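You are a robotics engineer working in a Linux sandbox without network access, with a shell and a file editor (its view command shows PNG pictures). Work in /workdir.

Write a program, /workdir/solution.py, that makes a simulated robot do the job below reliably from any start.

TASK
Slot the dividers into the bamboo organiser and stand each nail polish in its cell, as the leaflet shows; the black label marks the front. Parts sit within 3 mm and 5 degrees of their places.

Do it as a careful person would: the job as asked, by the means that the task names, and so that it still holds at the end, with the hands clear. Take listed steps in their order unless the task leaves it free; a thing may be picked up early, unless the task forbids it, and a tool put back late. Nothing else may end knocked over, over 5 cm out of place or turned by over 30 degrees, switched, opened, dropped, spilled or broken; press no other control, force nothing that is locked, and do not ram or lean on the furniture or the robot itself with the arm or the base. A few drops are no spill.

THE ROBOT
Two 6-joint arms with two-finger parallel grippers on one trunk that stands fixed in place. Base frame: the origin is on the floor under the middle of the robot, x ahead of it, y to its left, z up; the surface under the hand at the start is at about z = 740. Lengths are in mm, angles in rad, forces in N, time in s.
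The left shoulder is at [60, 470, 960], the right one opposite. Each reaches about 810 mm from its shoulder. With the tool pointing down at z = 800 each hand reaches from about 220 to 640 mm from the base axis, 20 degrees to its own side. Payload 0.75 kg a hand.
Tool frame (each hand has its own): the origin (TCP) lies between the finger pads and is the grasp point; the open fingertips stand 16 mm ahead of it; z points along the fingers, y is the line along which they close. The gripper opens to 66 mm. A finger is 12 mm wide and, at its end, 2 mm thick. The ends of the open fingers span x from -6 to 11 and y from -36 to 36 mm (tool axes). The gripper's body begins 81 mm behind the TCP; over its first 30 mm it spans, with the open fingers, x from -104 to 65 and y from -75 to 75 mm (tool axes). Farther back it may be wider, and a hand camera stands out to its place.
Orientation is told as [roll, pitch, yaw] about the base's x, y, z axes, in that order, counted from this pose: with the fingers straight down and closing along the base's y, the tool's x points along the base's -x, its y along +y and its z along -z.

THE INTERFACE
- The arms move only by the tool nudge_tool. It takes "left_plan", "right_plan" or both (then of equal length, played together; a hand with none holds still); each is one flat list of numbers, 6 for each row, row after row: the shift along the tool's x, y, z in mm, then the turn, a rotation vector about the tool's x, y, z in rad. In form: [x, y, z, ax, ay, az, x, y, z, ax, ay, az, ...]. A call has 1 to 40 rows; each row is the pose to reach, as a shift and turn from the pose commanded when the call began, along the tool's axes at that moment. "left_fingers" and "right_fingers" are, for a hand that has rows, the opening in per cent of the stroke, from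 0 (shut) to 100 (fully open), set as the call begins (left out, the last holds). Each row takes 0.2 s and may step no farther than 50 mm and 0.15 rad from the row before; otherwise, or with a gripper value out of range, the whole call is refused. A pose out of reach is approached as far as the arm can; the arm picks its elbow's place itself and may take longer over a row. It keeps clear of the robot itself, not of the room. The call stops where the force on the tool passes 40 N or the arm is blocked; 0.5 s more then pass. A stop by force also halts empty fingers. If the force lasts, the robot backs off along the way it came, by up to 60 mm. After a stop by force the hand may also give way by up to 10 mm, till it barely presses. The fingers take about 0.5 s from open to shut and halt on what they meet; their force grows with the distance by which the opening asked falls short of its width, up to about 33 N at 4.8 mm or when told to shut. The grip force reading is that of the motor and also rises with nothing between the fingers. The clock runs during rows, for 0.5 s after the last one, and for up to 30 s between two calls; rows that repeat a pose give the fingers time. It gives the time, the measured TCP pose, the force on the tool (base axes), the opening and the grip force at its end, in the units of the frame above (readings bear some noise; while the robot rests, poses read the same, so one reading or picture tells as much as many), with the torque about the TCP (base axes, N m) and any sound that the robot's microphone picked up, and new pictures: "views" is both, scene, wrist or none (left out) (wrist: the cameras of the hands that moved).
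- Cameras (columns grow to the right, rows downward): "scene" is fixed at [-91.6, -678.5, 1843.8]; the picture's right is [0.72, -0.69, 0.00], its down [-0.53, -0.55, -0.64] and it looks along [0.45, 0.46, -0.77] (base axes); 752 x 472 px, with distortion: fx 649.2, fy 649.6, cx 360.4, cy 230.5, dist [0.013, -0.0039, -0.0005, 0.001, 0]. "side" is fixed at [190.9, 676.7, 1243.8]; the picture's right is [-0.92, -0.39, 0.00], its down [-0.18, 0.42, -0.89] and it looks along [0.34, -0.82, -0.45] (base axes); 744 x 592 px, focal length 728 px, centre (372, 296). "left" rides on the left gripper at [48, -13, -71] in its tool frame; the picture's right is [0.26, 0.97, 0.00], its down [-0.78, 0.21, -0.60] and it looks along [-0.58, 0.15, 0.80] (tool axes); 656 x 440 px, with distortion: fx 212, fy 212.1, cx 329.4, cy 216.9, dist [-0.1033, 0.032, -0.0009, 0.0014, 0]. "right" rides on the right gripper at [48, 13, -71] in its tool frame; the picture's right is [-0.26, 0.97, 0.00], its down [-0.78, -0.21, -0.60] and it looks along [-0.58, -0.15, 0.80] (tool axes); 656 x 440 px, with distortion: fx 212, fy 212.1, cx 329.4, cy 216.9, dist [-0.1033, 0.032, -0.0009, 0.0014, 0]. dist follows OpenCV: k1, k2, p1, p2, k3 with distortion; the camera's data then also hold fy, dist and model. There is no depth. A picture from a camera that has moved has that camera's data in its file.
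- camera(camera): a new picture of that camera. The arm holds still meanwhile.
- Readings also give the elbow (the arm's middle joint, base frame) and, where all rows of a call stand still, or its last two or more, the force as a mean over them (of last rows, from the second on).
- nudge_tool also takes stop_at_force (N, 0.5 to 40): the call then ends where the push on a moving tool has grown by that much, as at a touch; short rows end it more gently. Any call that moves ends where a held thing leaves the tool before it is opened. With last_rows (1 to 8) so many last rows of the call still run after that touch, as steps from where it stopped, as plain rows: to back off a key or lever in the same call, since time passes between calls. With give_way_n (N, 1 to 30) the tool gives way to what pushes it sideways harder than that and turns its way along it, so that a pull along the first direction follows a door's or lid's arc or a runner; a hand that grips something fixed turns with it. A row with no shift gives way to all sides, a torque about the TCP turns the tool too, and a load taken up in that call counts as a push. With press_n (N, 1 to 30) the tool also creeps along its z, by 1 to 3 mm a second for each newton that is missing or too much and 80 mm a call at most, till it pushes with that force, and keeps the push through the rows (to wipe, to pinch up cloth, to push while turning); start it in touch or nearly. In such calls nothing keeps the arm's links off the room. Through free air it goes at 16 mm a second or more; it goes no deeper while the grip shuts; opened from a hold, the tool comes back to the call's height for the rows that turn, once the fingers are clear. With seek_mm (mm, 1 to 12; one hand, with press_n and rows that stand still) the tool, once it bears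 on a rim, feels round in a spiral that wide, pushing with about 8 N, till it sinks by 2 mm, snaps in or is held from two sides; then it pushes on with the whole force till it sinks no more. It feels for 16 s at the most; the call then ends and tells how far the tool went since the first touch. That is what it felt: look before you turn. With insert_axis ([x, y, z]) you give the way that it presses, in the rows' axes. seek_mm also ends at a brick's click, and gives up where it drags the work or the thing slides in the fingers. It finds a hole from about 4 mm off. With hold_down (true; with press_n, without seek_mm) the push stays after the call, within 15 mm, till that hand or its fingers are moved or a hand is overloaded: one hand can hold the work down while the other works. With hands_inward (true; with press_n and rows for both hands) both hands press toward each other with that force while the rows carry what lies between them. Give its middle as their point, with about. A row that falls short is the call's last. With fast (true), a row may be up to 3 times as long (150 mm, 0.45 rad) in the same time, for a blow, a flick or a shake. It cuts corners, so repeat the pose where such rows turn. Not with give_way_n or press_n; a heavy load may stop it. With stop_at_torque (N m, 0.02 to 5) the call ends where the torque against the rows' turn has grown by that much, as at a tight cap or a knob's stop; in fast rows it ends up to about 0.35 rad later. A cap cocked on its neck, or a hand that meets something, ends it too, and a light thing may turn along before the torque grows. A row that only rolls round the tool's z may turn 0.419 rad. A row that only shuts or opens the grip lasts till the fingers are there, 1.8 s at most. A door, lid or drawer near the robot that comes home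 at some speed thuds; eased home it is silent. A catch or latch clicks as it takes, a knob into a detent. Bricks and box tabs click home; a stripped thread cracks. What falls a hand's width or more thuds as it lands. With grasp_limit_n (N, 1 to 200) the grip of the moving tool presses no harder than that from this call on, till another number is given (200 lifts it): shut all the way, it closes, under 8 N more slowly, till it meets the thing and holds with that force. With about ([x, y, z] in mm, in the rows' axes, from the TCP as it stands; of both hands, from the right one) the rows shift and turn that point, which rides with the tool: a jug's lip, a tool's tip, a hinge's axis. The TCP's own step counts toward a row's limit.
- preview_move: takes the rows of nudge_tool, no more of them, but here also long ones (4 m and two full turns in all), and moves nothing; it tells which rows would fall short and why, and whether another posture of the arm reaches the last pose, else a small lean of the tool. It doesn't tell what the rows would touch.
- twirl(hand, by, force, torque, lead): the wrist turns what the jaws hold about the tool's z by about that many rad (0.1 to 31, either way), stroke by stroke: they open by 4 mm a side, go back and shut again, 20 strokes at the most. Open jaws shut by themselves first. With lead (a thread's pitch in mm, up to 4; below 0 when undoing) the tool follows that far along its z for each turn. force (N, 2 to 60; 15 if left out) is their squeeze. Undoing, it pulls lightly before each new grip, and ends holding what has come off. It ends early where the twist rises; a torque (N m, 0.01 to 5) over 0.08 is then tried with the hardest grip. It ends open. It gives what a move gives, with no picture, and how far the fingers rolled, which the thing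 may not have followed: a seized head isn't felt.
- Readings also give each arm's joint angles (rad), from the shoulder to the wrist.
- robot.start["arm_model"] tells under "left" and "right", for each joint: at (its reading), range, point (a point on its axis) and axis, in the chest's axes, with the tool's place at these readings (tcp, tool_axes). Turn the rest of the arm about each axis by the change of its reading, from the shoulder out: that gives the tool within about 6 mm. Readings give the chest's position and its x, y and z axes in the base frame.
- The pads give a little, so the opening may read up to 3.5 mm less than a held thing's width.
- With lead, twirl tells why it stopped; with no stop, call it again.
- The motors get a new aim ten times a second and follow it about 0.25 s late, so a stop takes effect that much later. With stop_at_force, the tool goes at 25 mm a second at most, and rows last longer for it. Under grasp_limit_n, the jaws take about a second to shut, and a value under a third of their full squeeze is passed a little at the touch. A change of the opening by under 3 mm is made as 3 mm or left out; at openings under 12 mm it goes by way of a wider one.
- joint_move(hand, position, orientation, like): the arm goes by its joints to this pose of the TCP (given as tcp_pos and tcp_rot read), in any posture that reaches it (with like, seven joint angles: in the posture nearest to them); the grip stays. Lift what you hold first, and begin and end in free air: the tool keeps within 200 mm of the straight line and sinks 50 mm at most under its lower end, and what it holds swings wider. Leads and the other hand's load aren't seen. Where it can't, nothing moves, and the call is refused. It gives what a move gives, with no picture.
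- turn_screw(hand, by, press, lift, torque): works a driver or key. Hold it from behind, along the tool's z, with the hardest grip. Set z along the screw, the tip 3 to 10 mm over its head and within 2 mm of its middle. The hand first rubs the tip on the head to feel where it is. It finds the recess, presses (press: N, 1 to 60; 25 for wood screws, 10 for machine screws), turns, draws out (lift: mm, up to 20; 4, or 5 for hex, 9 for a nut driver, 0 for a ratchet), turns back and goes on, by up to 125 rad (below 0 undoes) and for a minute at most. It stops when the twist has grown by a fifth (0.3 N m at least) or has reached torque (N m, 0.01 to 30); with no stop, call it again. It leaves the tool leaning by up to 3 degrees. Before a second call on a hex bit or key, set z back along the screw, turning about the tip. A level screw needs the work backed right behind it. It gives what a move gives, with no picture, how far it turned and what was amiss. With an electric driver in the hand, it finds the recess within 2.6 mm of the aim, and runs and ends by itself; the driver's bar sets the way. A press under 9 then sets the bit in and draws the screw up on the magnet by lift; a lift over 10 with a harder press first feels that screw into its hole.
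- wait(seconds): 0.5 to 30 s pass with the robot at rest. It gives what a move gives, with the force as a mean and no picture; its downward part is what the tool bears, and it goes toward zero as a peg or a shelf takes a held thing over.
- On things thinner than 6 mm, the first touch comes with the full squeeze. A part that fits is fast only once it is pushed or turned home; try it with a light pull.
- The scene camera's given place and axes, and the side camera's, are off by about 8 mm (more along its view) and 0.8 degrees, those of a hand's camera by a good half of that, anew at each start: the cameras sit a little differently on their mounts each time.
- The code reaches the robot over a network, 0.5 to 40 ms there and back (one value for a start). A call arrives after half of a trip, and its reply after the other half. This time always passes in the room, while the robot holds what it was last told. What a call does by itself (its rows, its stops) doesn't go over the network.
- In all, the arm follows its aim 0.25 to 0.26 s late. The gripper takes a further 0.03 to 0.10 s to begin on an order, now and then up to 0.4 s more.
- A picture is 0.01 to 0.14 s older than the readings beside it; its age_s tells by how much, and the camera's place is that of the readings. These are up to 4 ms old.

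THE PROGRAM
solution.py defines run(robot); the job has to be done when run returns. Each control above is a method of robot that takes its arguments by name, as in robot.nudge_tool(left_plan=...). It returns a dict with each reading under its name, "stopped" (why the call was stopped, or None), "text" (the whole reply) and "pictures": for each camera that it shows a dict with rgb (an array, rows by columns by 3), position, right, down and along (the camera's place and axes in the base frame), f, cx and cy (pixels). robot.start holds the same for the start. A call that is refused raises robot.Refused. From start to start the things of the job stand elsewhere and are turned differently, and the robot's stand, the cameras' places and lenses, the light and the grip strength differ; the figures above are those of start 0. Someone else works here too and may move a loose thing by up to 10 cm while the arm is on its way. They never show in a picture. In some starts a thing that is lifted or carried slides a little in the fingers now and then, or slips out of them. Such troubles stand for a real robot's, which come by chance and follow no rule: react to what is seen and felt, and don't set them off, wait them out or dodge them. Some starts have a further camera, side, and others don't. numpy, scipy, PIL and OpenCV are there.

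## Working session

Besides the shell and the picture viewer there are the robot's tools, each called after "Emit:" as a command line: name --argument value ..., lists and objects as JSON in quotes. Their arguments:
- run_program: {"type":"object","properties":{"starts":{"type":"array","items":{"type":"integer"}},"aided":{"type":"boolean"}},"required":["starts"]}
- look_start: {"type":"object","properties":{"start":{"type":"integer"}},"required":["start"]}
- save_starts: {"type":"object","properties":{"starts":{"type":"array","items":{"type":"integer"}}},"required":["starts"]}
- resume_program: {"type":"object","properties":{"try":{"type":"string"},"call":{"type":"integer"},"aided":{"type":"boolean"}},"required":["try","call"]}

Start 0 reads:
time: 0.0
left_tcp_pos: [284.2, 58.8, 1079.2]
left_tcp_rot: [0.012, 0.007, 0.0]
left_ft_force: [0.4, -0.5, 0.1]
left_wrist_torque: [0.04, 0.03, 0.0]
left_gripper_width: 66.0
left_grasp_force: 0.1
left_joint angles: [1.072, 0.433, 0.0, 0.897, 0.0, 1.826, 1.07]
left_elbow: [146.0, 312.0, 1207.1]
right_tcp_pos: [378.3, -178.1, 988.1]
right_tcp_rot: [-0.009, 0.009, 0.002]
right_ft_force: [-0.5, -0.3, 0.0]
right_wrist_torque: [-0.04, 0.0, 0.01]
right_gripper_width: 66.0
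right_grasp_force: 0.0
right_joint angles: [0.742, 0.271, 0.0, 1.452, 0.0, 1.431, 0.74]
right_elbow: [162.2, -377.0, 1232.8]
chest position: [0.1, -0.2, 959.9]
chest axes: [[1.0, 0.0, 0.0], [0.0, 1.0, 0.0], [0.0, 0.0, 1.0]]
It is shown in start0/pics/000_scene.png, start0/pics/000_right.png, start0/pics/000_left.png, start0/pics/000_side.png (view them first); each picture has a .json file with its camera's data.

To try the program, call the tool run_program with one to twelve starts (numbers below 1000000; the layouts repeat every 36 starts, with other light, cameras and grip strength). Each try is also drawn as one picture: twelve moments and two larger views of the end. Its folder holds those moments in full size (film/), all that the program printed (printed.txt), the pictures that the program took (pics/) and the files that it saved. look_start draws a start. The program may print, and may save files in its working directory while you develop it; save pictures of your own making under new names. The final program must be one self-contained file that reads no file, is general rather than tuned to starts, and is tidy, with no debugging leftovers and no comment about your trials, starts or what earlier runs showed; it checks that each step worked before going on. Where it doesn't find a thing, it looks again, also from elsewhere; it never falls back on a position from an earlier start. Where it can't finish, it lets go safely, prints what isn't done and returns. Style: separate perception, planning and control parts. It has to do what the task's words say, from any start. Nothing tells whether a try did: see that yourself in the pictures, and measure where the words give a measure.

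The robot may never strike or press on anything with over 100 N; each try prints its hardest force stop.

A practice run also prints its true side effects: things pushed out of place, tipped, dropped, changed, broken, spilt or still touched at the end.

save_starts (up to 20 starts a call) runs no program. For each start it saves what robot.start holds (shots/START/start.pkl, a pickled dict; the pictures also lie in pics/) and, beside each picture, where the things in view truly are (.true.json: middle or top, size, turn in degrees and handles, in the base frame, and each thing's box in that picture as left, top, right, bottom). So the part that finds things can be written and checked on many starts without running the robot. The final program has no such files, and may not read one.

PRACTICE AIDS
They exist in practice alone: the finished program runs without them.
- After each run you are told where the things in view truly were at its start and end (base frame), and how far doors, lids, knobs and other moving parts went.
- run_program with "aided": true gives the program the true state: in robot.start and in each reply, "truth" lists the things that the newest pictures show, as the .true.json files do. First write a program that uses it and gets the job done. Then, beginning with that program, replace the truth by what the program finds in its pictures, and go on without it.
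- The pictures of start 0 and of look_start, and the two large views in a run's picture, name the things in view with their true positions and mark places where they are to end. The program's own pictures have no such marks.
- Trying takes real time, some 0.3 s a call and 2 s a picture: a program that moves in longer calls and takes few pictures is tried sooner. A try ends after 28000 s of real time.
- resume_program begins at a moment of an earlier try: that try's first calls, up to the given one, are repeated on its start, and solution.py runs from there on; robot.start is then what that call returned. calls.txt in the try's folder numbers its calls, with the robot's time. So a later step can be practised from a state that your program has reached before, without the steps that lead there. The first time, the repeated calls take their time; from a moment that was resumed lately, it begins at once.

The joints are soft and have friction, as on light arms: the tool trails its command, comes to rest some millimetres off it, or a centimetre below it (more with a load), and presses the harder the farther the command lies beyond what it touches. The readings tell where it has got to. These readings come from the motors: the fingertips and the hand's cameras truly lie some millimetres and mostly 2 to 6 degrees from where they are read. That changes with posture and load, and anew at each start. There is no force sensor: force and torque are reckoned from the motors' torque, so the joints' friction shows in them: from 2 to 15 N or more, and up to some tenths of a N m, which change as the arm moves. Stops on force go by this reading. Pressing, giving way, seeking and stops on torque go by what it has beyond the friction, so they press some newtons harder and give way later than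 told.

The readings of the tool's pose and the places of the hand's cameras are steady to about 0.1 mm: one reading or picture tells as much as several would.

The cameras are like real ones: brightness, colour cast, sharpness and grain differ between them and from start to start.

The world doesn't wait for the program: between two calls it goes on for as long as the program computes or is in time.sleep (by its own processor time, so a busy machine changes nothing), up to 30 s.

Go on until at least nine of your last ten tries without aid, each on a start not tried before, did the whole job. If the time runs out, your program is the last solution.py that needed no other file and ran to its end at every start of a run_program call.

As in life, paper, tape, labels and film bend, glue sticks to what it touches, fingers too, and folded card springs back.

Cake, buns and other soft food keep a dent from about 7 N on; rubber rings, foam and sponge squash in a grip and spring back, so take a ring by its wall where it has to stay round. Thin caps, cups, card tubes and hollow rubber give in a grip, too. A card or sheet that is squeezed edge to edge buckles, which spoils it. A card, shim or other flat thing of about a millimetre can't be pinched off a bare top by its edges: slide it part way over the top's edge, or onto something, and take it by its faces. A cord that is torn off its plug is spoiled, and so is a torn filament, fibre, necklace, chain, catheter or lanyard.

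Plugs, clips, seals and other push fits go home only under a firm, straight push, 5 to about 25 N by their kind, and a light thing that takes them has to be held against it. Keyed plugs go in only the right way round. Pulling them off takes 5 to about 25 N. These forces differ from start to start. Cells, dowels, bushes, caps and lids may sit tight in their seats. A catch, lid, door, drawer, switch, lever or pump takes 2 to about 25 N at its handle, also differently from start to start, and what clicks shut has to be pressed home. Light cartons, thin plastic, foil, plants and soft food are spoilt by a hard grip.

```bash
cd /workdir; ls -laR . | head -50; for f in start0/pics/*.json; do echo $f; cat $f; echo; done; nproc; free -g; python3 -c "import cv2, scipy, numpy; print(cv2.__version__, scipy.__version__, numpy.__version__)"
```

```text
.:
total 16
drwxr-xr-x  4 agent agent 4096 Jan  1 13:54 .
drwxr-xr-x 22 root  root  4096 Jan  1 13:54 ..
drwxr-xr-x  2 agent agent 4096 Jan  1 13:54 pics
drwxr-xr-x  3 agent agent 4096 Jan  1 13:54 start0

./pics:
total 8
drwxr-xr-x 2 agent agent 4096 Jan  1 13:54 .
drwxr-xr-x 4 agent agent 4096 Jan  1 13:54 ..

./start0:
total 12
drwxr-xr-x 3 agent agent 4096 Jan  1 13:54 .
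drwxr-xr-x 4 agent agent 4096 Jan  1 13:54 ..
drwxr-xr-x 2 agent agent 4096 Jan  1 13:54 pics

./start0/pics:
total 2044
drwxr-xr-x 2 agent agent   4096 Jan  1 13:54 .
drwxr-xr-x 3 agent agent   4096 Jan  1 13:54 ..
-rw-r--r-- 1 agent agent    272 Jan  1  1970 000_left.json
-rw-r--r-- 1 agent agent 412931 Jan  1  1970 000_left.png
-rw-r--r-- 1 agent agent    276 Jan  1  1970 000_right.json
-rw-r--r-- 1 agent agent 471707 Jan  1  1970 000_right.png
-rw-r--r-- 1 agent agent    273 Jan  1  1970 000_scene.json
-rw-r--r-- 1 agent agent 531260 Jan  1  1970 000_scene.png
-rw-r--r-- 1 agent agent    195 Jan  1  1970 000_side.json
-rw-r--r-- 1 agent agent 643367 Jan  1  1970 000_side.png
start0/pics/000_left.json
{"position": [237.1, 44.9, 1149.9], "right": [-0.2558, 0.9667, 0.0134], "down": [0.7807, 0.1984, 0.5927], "along": [0.5703, 0.162, -0.8053], "f": 212.0, "cx": 329.4, "cy": 216.9, "fy": 212.1, "dist": [-0.1033, 0.032, -0.0009, 0.0014, 0], "model": "radial", "age_s": 0.066}
start0/pics/000_right.json
{"position": [330.8, -164.0, 1061.2], "right": [0.2535, 0.9673, -0.0116], "down": [0.7821, -0.1979, 0.591], "along": [0.5693, -0.1588, -0.8066], "f": 212.0, "cx": 329.4, "cy": 216.9, "fy": 212.1, "dist": [-0.1033, 0.032, -0.0009, 0.0014, 0], "model": "radial", "age_s": 0.077}
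start0/pics/000_scene.json
{"position": [-91.6, -678.5, 1843.8], "right": [0.7198, -0.6941, 0.0], "down": [-0.5313, -0.551, -0.6435], "along": [0.4467, 0.4632, -0.7654], "f": 649.2, "cx": 360.4, "cy": 230.5, "fy": 649.6, "dist": [0.013, -0.0039, -0.0005, 0.001, 0], "model": "radial", "age_s": 0.087}
start0/pics/000_side.json
{"position": [190.9, 676.7, 1243.8], "right": [-0.9222, -0.3868, 0.0], "down": [-0.1756, 0.4187, -0.891], "along": [0.3446, -0.8216, -0.454], "f": 728.2, "cx": 372.0, "cy": 296.0, "age_s": 0.071}
2
               total        used        free      shared  buff/cache   available
Mem:               3           0           3           0           0           3
Swap:              0           0           0
4.12.0 1.16.1 2.3.5
```

View /workdir/start0/pics/000_scene.png

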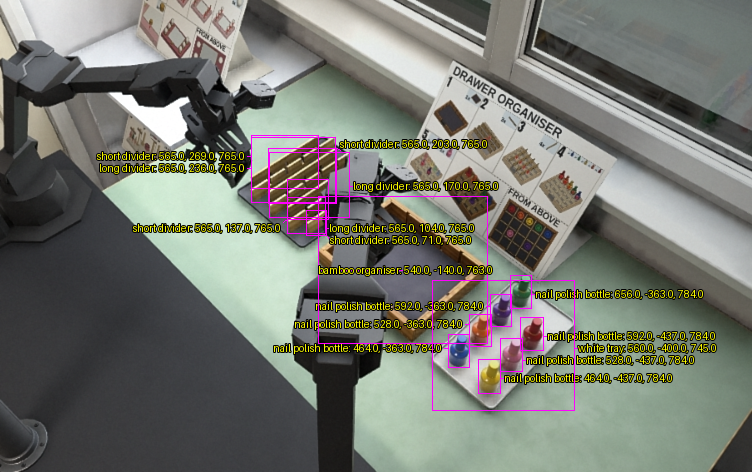

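View /workdir/start0/pics/000_right.png

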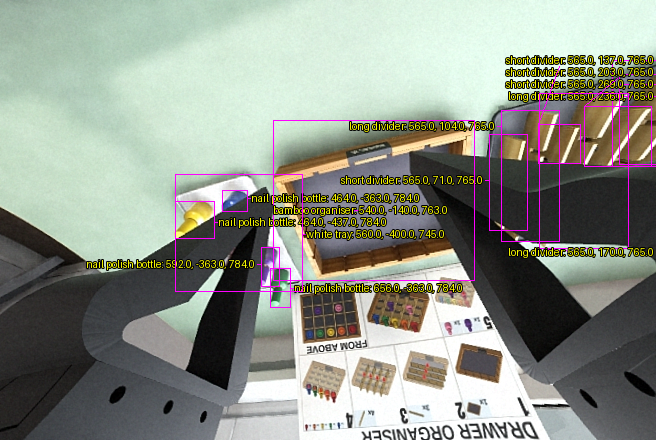

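View /workdir/start0/pics/000_left.png

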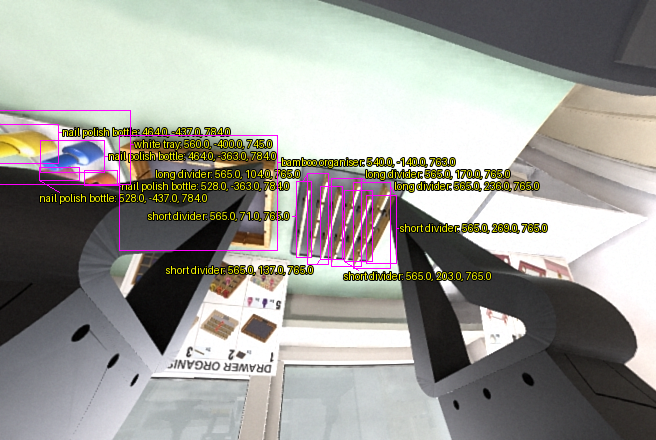

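View /workdir/start0/pics/000_side.png

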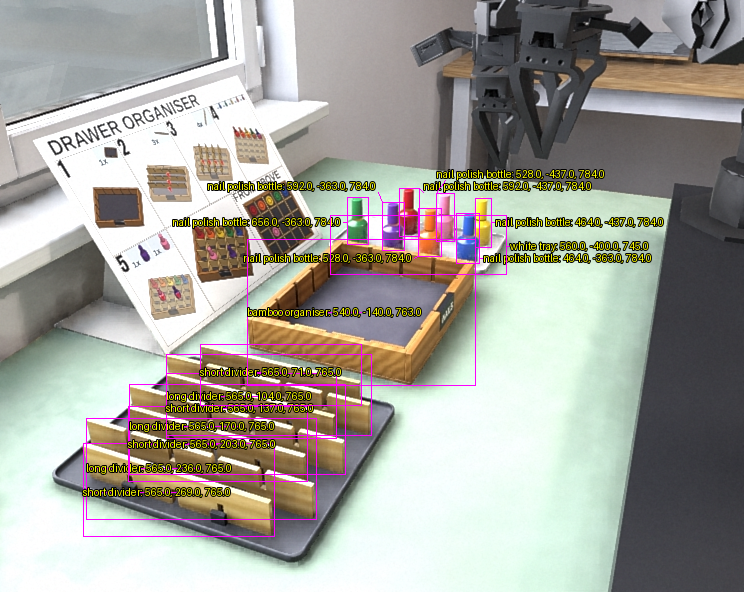

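Emit:
save_starts --starts '[0,1,2,3,4,5,6,7,8,9,10,11,12,13,14,15,16,17,18,19]'

```text
shots/0: start.pkl, pics/000_scene.true.json, pics/000_right.true.json, pics/000_left.true.json, pics/000_side.true.json
shots/1: start.pkl, pics/000_scene.true.json, pics/000_right.true.json, pics/000_left.true.json, pics/000_side.true.json
shots/2: start.pkl, pics/000_scene.true.json, pics/000_right.true.json, pics/000_left.true.json, pics/000_side.true.json
shots/3: start.pkl, pics/000_scene.true.json, pics/000_right.true.json, pics/000_left.true.json, pics/000_side.true.json
shots/4: start.pkl, pics/000_scene.true.json, pics/000_right.true.json, pics/000_left.true.json, pics/000_side.true.json
shots/5: start.pkl, pics/000_scene.true.json, pics/000_right.true.json, pics/000_left.true.json, pics/000_side.true.json
shots/6: start.pkl, pics/000_scene.true.json, pics/000_right.true.json, pics/000_left.true.json, pics/000_side.true.json
shots/7: start.pkl, pics/000_scene.true.json, pics/000_right.true.json, pics/000_left.true.json, pics/000_side.true.json
shots/8: start.pkl, pics/000_scene.true.json, pics/000_right.true.json, pics/000_left.true.json, pics/000_side.true.json
shots/9: start.pkl, pics/000_scene.true.json, pics/000_right.true.json, pics/000_left.true.json, pics/000_side.true.json
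shots/10: start.pkl, pics/000_scene.true.json, pics/000_right.true.json, pics/000_left.true.json, pics/000_side.true.json
shots/11: start.pkl, pics/000_scene.true.json, pics/000_right.true.json, pics/000_left.true.json, pics/000_side.true.json
shots/12: start.pkl, pics/000_scene.true.json, pics/000_right.true.json, pics/000_left.true.json, pics/000_side.true.json
shots/13: start.pkl, pics/000_scene.true.json, pics/000_right.true.json, pics/000_left.true.json, pics/000_side.true.json
shots/14: start.pkl, pics/000_scene.true.json, pics/000_right.true.json, pics/000_left.true.json, pics/000_side.true.json
shots/15: start.pkl, pics/000_scene.true.json, pics/000_right.true.json, pics/000_left.true.json, pics/000_side.true.json
shots/16: start.pkl, pics/000_scene.true.json, pics/000_right.true.json, pics/000_left.true.json, pics/000_side.true.json
shots/17: start.pkl, pics/000_scene.true.json, pics/000_right.true.json, pics/000_left.true.json, pics/000_side.true.json
shots/18: start.pkl, pics/000_scene.true.json, pics/000_right.true.json, pics/000_left.true.json, pics/000_side.true.json
shots/19: start.pkl, pics/000_scene.true.json, pics/000_right.true.json, pics/000_left.true.json, pics/000_side.true.json
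```

Emit:
save_starts --starts '[20,21,22,23,24,25,26,27,28,29,30,31,32,33,34,35]'

```text
shots/20: start.pkl, pics/000_scene.true.json, pics/000_right.true.json, pics/000_left.true.json, pics/000_side.true.json
shots/21: start.pkl, pics/000_scene.true.json, pics/000_right.true.json, pics/000_left.true.json, pics/000_side.true.json
shots/22: start.pkl, pics/000_scene.true.json, pics/000_right.true.json, pics/000_left.true.json, pics/000_side.true.json
shots/23: start.pkl, pics/000_scene.true.json, pics/000_right.true.json, pics/000_left.true.json, pics/000_side.true.json
shots/24: start.pkl, pics/000_scene.true.json, pics/000_right.true.json, pics/000_left.true.json, pics/000_side.true.json
shots/25: start.pkl, pics/000_scene.true.json, pics/000_right.true.json, pics/000_left.true.json, pics/000_side.true.json
shots/26: start.pkl, pics/000_scene.true.json, pics/000_right.true.json, pics/000_left.true.json, pics/000_side.true.json
shots/27: start.pkl, pics/000_scene.true.json, pics/000_right.true.json, pics/000_left.true.json, pics/000_side.true.json
shots/28: start.pkl, pics/000_scene.true.json, pics/000_right.true.json, pics/000_left.true.json, pics/000_side.true.json
shots/29: start.pkl, pics/000_scene.true.json, pics/000_right.true.json, pics/000_left.true.json, pics/000_side.true.json
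shots/30: start.pkl, pics/000_scene.true.json, pics/000_right.true.json, pics/000_left.true.json, pics/000_side.true.json
shots/31: start.pkl, pics/000_scene.true.json, pics/000_right.true.json, pics/000_left.true.json, pics/000_side.true.json
shots/32: start.pkl, pics/000_scene.true.json, pics/000_right.true.json, pics/000_left.true.json, pics/000_side.true.json
shots/33: start.pkl, pics/000_scene.true.json, pics/000_right.true.json, pics/000_left.true.json, pics/000_side.true.json
shots/34: start.pkl, pics/000_scene.true.json, pics/000_right.true.json, pics/000_left.true.json, pics/000_side.true.json
shots/35: start.pkl, pics/000_scene.true.json, pics/000_right.true.json, pics/000_left.true.json, pics/000_side.true.json
```

```bash
cd /workdir; ls shots/0 shots/0/pics; cat shots/0/pics/000_scene.true.json; python3 -c "
import pickle
d=pickle.load(open('shots/0/start.pkl','rb'))
for k,v in d.items():
    if k!='pictures': print(k, v)
for k,v in d['pictures'].items():
    print(k, {a:(b if a!='rgb' else b.shape) for a,b in v.items()})
"
```

```text
shots/0:
pics
start.pkl

shots/0/pics:
000_left.json
000_left.png
000_left.true.json
000_right.json
000_right.png
000_right.true.json
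000_scene.json
000_scene.png
000_scene.true.json
000_side.json
000_side.png
000_side.true.json
{"time_s": 0.0, "things": [{"name": "long divider", "centre": [565.0, 236.0, 765.0], "size": [257.0, 5.0, 40.0], "yaw": 0.0, "tilt": 0, "foot_top_z": [745.0, 785.0], "box": [251, 137, 335, 202]}, {"name": "long divider", "centre": [565.0, 170.0, 765.0], "size": [257.0, 5.0, 40.0], "yaw": 0.0, "tilt": 0, "foot_top_z": [745.0, 785.0], "box": [269, 152, 349, 217]}, {"name": "long divider", "centre": [565.0, 104.0, 765.0], "size": [257.0, 5.0, 40.0], "yaw": 0.0, "tilt": 0, "foot_top_z": [745.0, 785.0], "box": [287, 197, 325, 233]}, {"name": "short divider", "centre": [565.0, 269.0, 765.0], "size": [206.0, 5.0, 40.0], "yaw": 0.0, "tilt": 0, "foot_top_z": [745.0, 785.0], "box": [251, 135, 318, 188]}, {"name": "short divider", "centre": [565.0, 203.0, 765.0], "size": [206.0, 5.0, 40.0], "yaw": 0.0, "tilt": 0, "foot_top_z": [745.0, 785.0], "box": [268, 148, 336, 203]}, {"name": "short divider", "centre": [565.0, 137.0, 765.0], "size": [206.0, 5.0, 40.0], "yaw": 0.0, "tilt": 0, "foot_top_z": [745.0, 785.0], "box": [287, 179, 328, 219]}, {"name": "short divider", "centre": [565.0, 71.0, 765.0], "size": [206.0, 5.0, 40.0], "yaw": 0.0, "tilt": 0, "foot_top_z": [745.0, 785.0], "box": [306, 210, 326, 235]}, {"name": "nail polish bottle", "centre": [592.0, -437.0, 784.0], "size": [36.0, 36.0, 78.0], "yaw": -90.0, "tilt": 0, "foot_top_z": [745.0, 823.0], "box": [520, 317, 543, 350]}, {"name": "nail polish bottle", "centre": [528.0, -363.0, 784.0], "size": [36.0, 36.0, 78.0], "yaw": -90.0, "tilt": 0, "foot_top_z": [745.0, 823.0], "box": [469, 314, 491, 346]}, {"name": "nail polish bottle", "centre": [464.0, -437.0, 784.0], "size": [36.0, 36.0, 78.0], "yaw": -90.0, "tilt": 0, "foot_top_z": [745.0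, 823.0], "box": [478, 359, 500, 393]}, {"name": "nail polish bottle", "centre": [656.0, -363.0, 784.0], "size": [36.0, 36.0, 78.0], "yaw": -90.0, "tilt": 0, "foot_top_z": [745.0, 823.0], "box": [510, 275, 531, 308]}, {"name": "nail polish bottle", "centre": [464.0, -363.0, 784.0], "size": [36.0, 36.0, 78.0], "yaw": -90.0, "tilt": 0, "foot_top_z": [745.0, 823.0], "box": [448, 334, 469, 367]}, {"name": "nail polish bottle", "centre": [528.0, -437.0, 784.0], "size": [36.0, 36.0, 78.0], "yaw": -90.0, "tilt": 0, "foot_top_z": [745.0, 823.0], "box": [500, 338, 522, 371]}, {"name": "nail polish bottle", "centre": [592.0, -363.0, 784.0], "size": [36.0, 36.0, 78.0], "yaw": -90.0, "tilt": 0, "foot_top_z": [745.0, 823.0], "box": [490, 294, 511, 326]}, {"name": "bamboo organiser", "centre": [540.0, -140.0, 763.0], "size": [274.0, 223.0, 46.0], "yaw": -90.0, "tilt": 0, "foot_top_z": [740.0, 786.0], "box": [318, 196, 487, 343]}, {"name": "white tray", "centre": [560.0, -400.0, 745.0], "size": [150.0, 270.0, 11.0], "yaw": -90.0, "tilt": 0, "foot_top_z": [740.0, 751.0], "box": [432, 280, 574, 410]}]}stopped None
text time: 0.0
left_tcp_pos: [284.2, 58.8, 1079.2]
left_tcp_rot: [0.012, 0.007, 0.0]
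left_ft_force: [0.4, -0.5, 0.1]
left_wrist_torque: [0.04, 0.03, 0.0]
left_gripper_width: 66.0
left_grasp_force: 0.1
left_joint angles: [1.072, 0.433, 0.0, 0.897, 0.0, 1.826, 1.07]
left_elbow: [146.0, 312.0, 1207.1]
right_tcp_pos: [378.3, -178.1, 988.1]
right_tcp_rot: [-0.009, 0.009, 0.002]
right_ft_force: [-0.5, -0.3, 0.0]
right_wrist_torque: [-0.04, 0.0, 0.01]
right_gripper_width: 66.0
right_grasp_force: 0.0
right_joint angles: [0.742, 0.271, 0.0, 1.452, 0.0, 1.431, 0.74]
right_elbow: [162.2, -377.0, 1232.8]
chest position: [0.1, -0.2, 959.9]
chest axes: [[1.0, 0.0, 0.0], [0.0, 1.0, 0.0], [0.0, 0.0, 1.0]]
time 0.0
left_tcp_pos [284.2, 58.8, 1079.2]
left_tcp_rot [0.012, 0.007, 0.0]
left_ft_force [0.4, -0.5, 0.1]
left_wrist_torque [0.04, 0.03, 0.0]
left_gripper_width 66.0
left_grasp_force 0.1
left_joint angles [1.072, 0.433, 0.0, 0.897, 0.0, 1.826, 1.07]
left_elbow [146.0, 312.0, 1207.1]
right_tcp_pos [378.3, -178.1, 988.1]
right_tcp_rot [-0.009, 0.009, 0.002]
right_ft_force [-0.5, -0.3, 0.0]
right_wrist_torque [-0.04, 0.0, 0.01]
right_gripper_width 66.0
right_grasp_force 0.0
right_joint angles [0.742, 0.271, 0.0, 1.452, 0.0, 1.431, 0.74]
right_elbow [162.2, -377.0, 1232.8]
chest position [0.1, -0.2, 959.9]
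chest axes [[1.0, 0.0, 0.0], [0.0, 1.0, 0.0], [0.0, 0.0, 1.0]]
arm_model {'left': {'at': [1.07163, 0.43232, 0.0, 0.8971, 0.0007, 1.82631, 1.07024], 'range': [[-3.05433, 3.05433], [-1.81514, 1.22173], [0.0, 0.0], [0.03491, 3.10669], [-3.05433, 3.05433], [-1.8326, 2.19911], [-3.05433, 3.05433]], 'point': [[60.0, 470.0, -48.0], [60.0, 470.0, 0.0], [60.0, 470.0, 0.0], [146.1, 312.2, 247.4], [239.0, 141.7, 295.3], [285.5, 56.4, 319.2], [284.8, 57.7, 214.4]], 'axis': [[0.0, 0.0, -1.0], [0.8779, 0.4788, 0.0], [0.0, 0.0, 0.0], [0.8779, 0.4788, 0.0], [-0.4649, 0.8525, -0.239], [0.878, 0.4786, -0.0007], [0.0073, -0.012, 0.9999]], 'slides': [False, False, False, False, False, False, False], 'tcp': [284.1, 58.8, 119.4], 'tool_axes': [[-1.0, 0.0007, 0.0065], [0.0008, 0.9999, 0.012], [-0.0065, 0.012, -0.9999]]}, 'right': {'at': [0.74211, 0.27122, 0.0, 1.45142, -0.00035, 1.43152, 0.7395], 'range': [[-3.05433, 3.05433], [-1.81514, 1.22173], [0.0, 0.0], [0.03491, 3.10669], [-3.05433, 3.05433], [-1.8326, 2.19911], [-3.05433, 3.05433]], 'point': [[60.0, -470.0, -48.1], [60.0, -470.0, 0.0], [60.0, -470.0, 0.0], [161.5, -376.9, 273.1], [307.2, -243.3, 242.8], [380.1, -176.5, 227.7], [379.2, -177.4, 123.0]], 'axis': [[0.0, 0.0, 1.0], [-0.6758, 0.7371, 0.0], [0.0, 0.0, 0.0], [-0.6758, 0.7371, 0.0], [0.7286, 0.668, -0.1512], [-0.6758, 0.7371, -0.0004], [-0.009, -0.0088, -0.9999]], 'slides': [False, False, False, False, False, False, False], 'tcp': [378.4, -178.3, 28.0], 'tool_axes': [[-1.0, -0.0017, 0.0082], [-0.0018, 1.0, -0.0087], [-0.0082, -0.0088, -0.9999]]}}
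scene {'position': array([ -91.6, -678.5, 1843.8]), 'right': array([ 0.7198, -0.6941,  0.    ]), 'down': array([-0.5313, -0.551 , -0.6435]), 'along': array([ 0.4467,  0.4632, -0.7654]), 'f': 649.2, 'cx': 360.4, 'cy': 230.5, 'fy': 649.6, 'dist': array([ 0.013 , -0.0039, -0.0005,  0.001 ,  0.    ]), 'model': 'radial', 'age_s': 0.087, 'rgb': (472, 752, 3)}
right {'position': array([ 330.8, -164. , 1061.2]), 'right': array([ 0.2535,  0.9673, -0.0116]), 'down': array([ 0.7821, -0.1979,  0.591 ]), 'along': array([ 0.5693, -0.1588, -0.8066]), 'f': 212.0, 'cx': 329.4, 'cy': 216.9, 'fy': 212.1, 'dist': array([-0.1033,  0.032 , -0.0009,  0.0014,  0.    ]), 'model': 'radial', 'age_s': 0.077, 'rgb': (440, 656, 3)}
left {'position': array([ 237.1,   44.9, 1149.9]), 'right': array([-0.2558,  0.9667,  0.0134]), 'down': array([0.7807, 0.1984, 0.5927]), 'along': array([ 0.5703,  0.162 , -0.8053]), 'f': 212.0, 'cx': 329.4, 'cy': 216.9, 'fy': 212.1, 'dist': array([-0.1033,  0.032 , -0.0009,  0.0014,  0.    ]), 'model': 'radial', 'age_s': 0.066, 'rgb': (440, 656, 3)}
side {'position': array([ 190.9,  676.7, 1243.8]), 'right': array([-0.9222, -0.3868,  0.    ]), 'down': array([-0.1756,  0.4187, -0.891 ]), 'along': array([ 0.3446, -0.8216, -0.454 ]), 'f': 728.2, 'cx': 372.0, 'cy': 296.0, 'age_s': 0.071, 'rgb': (592, 744, 3)}
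```

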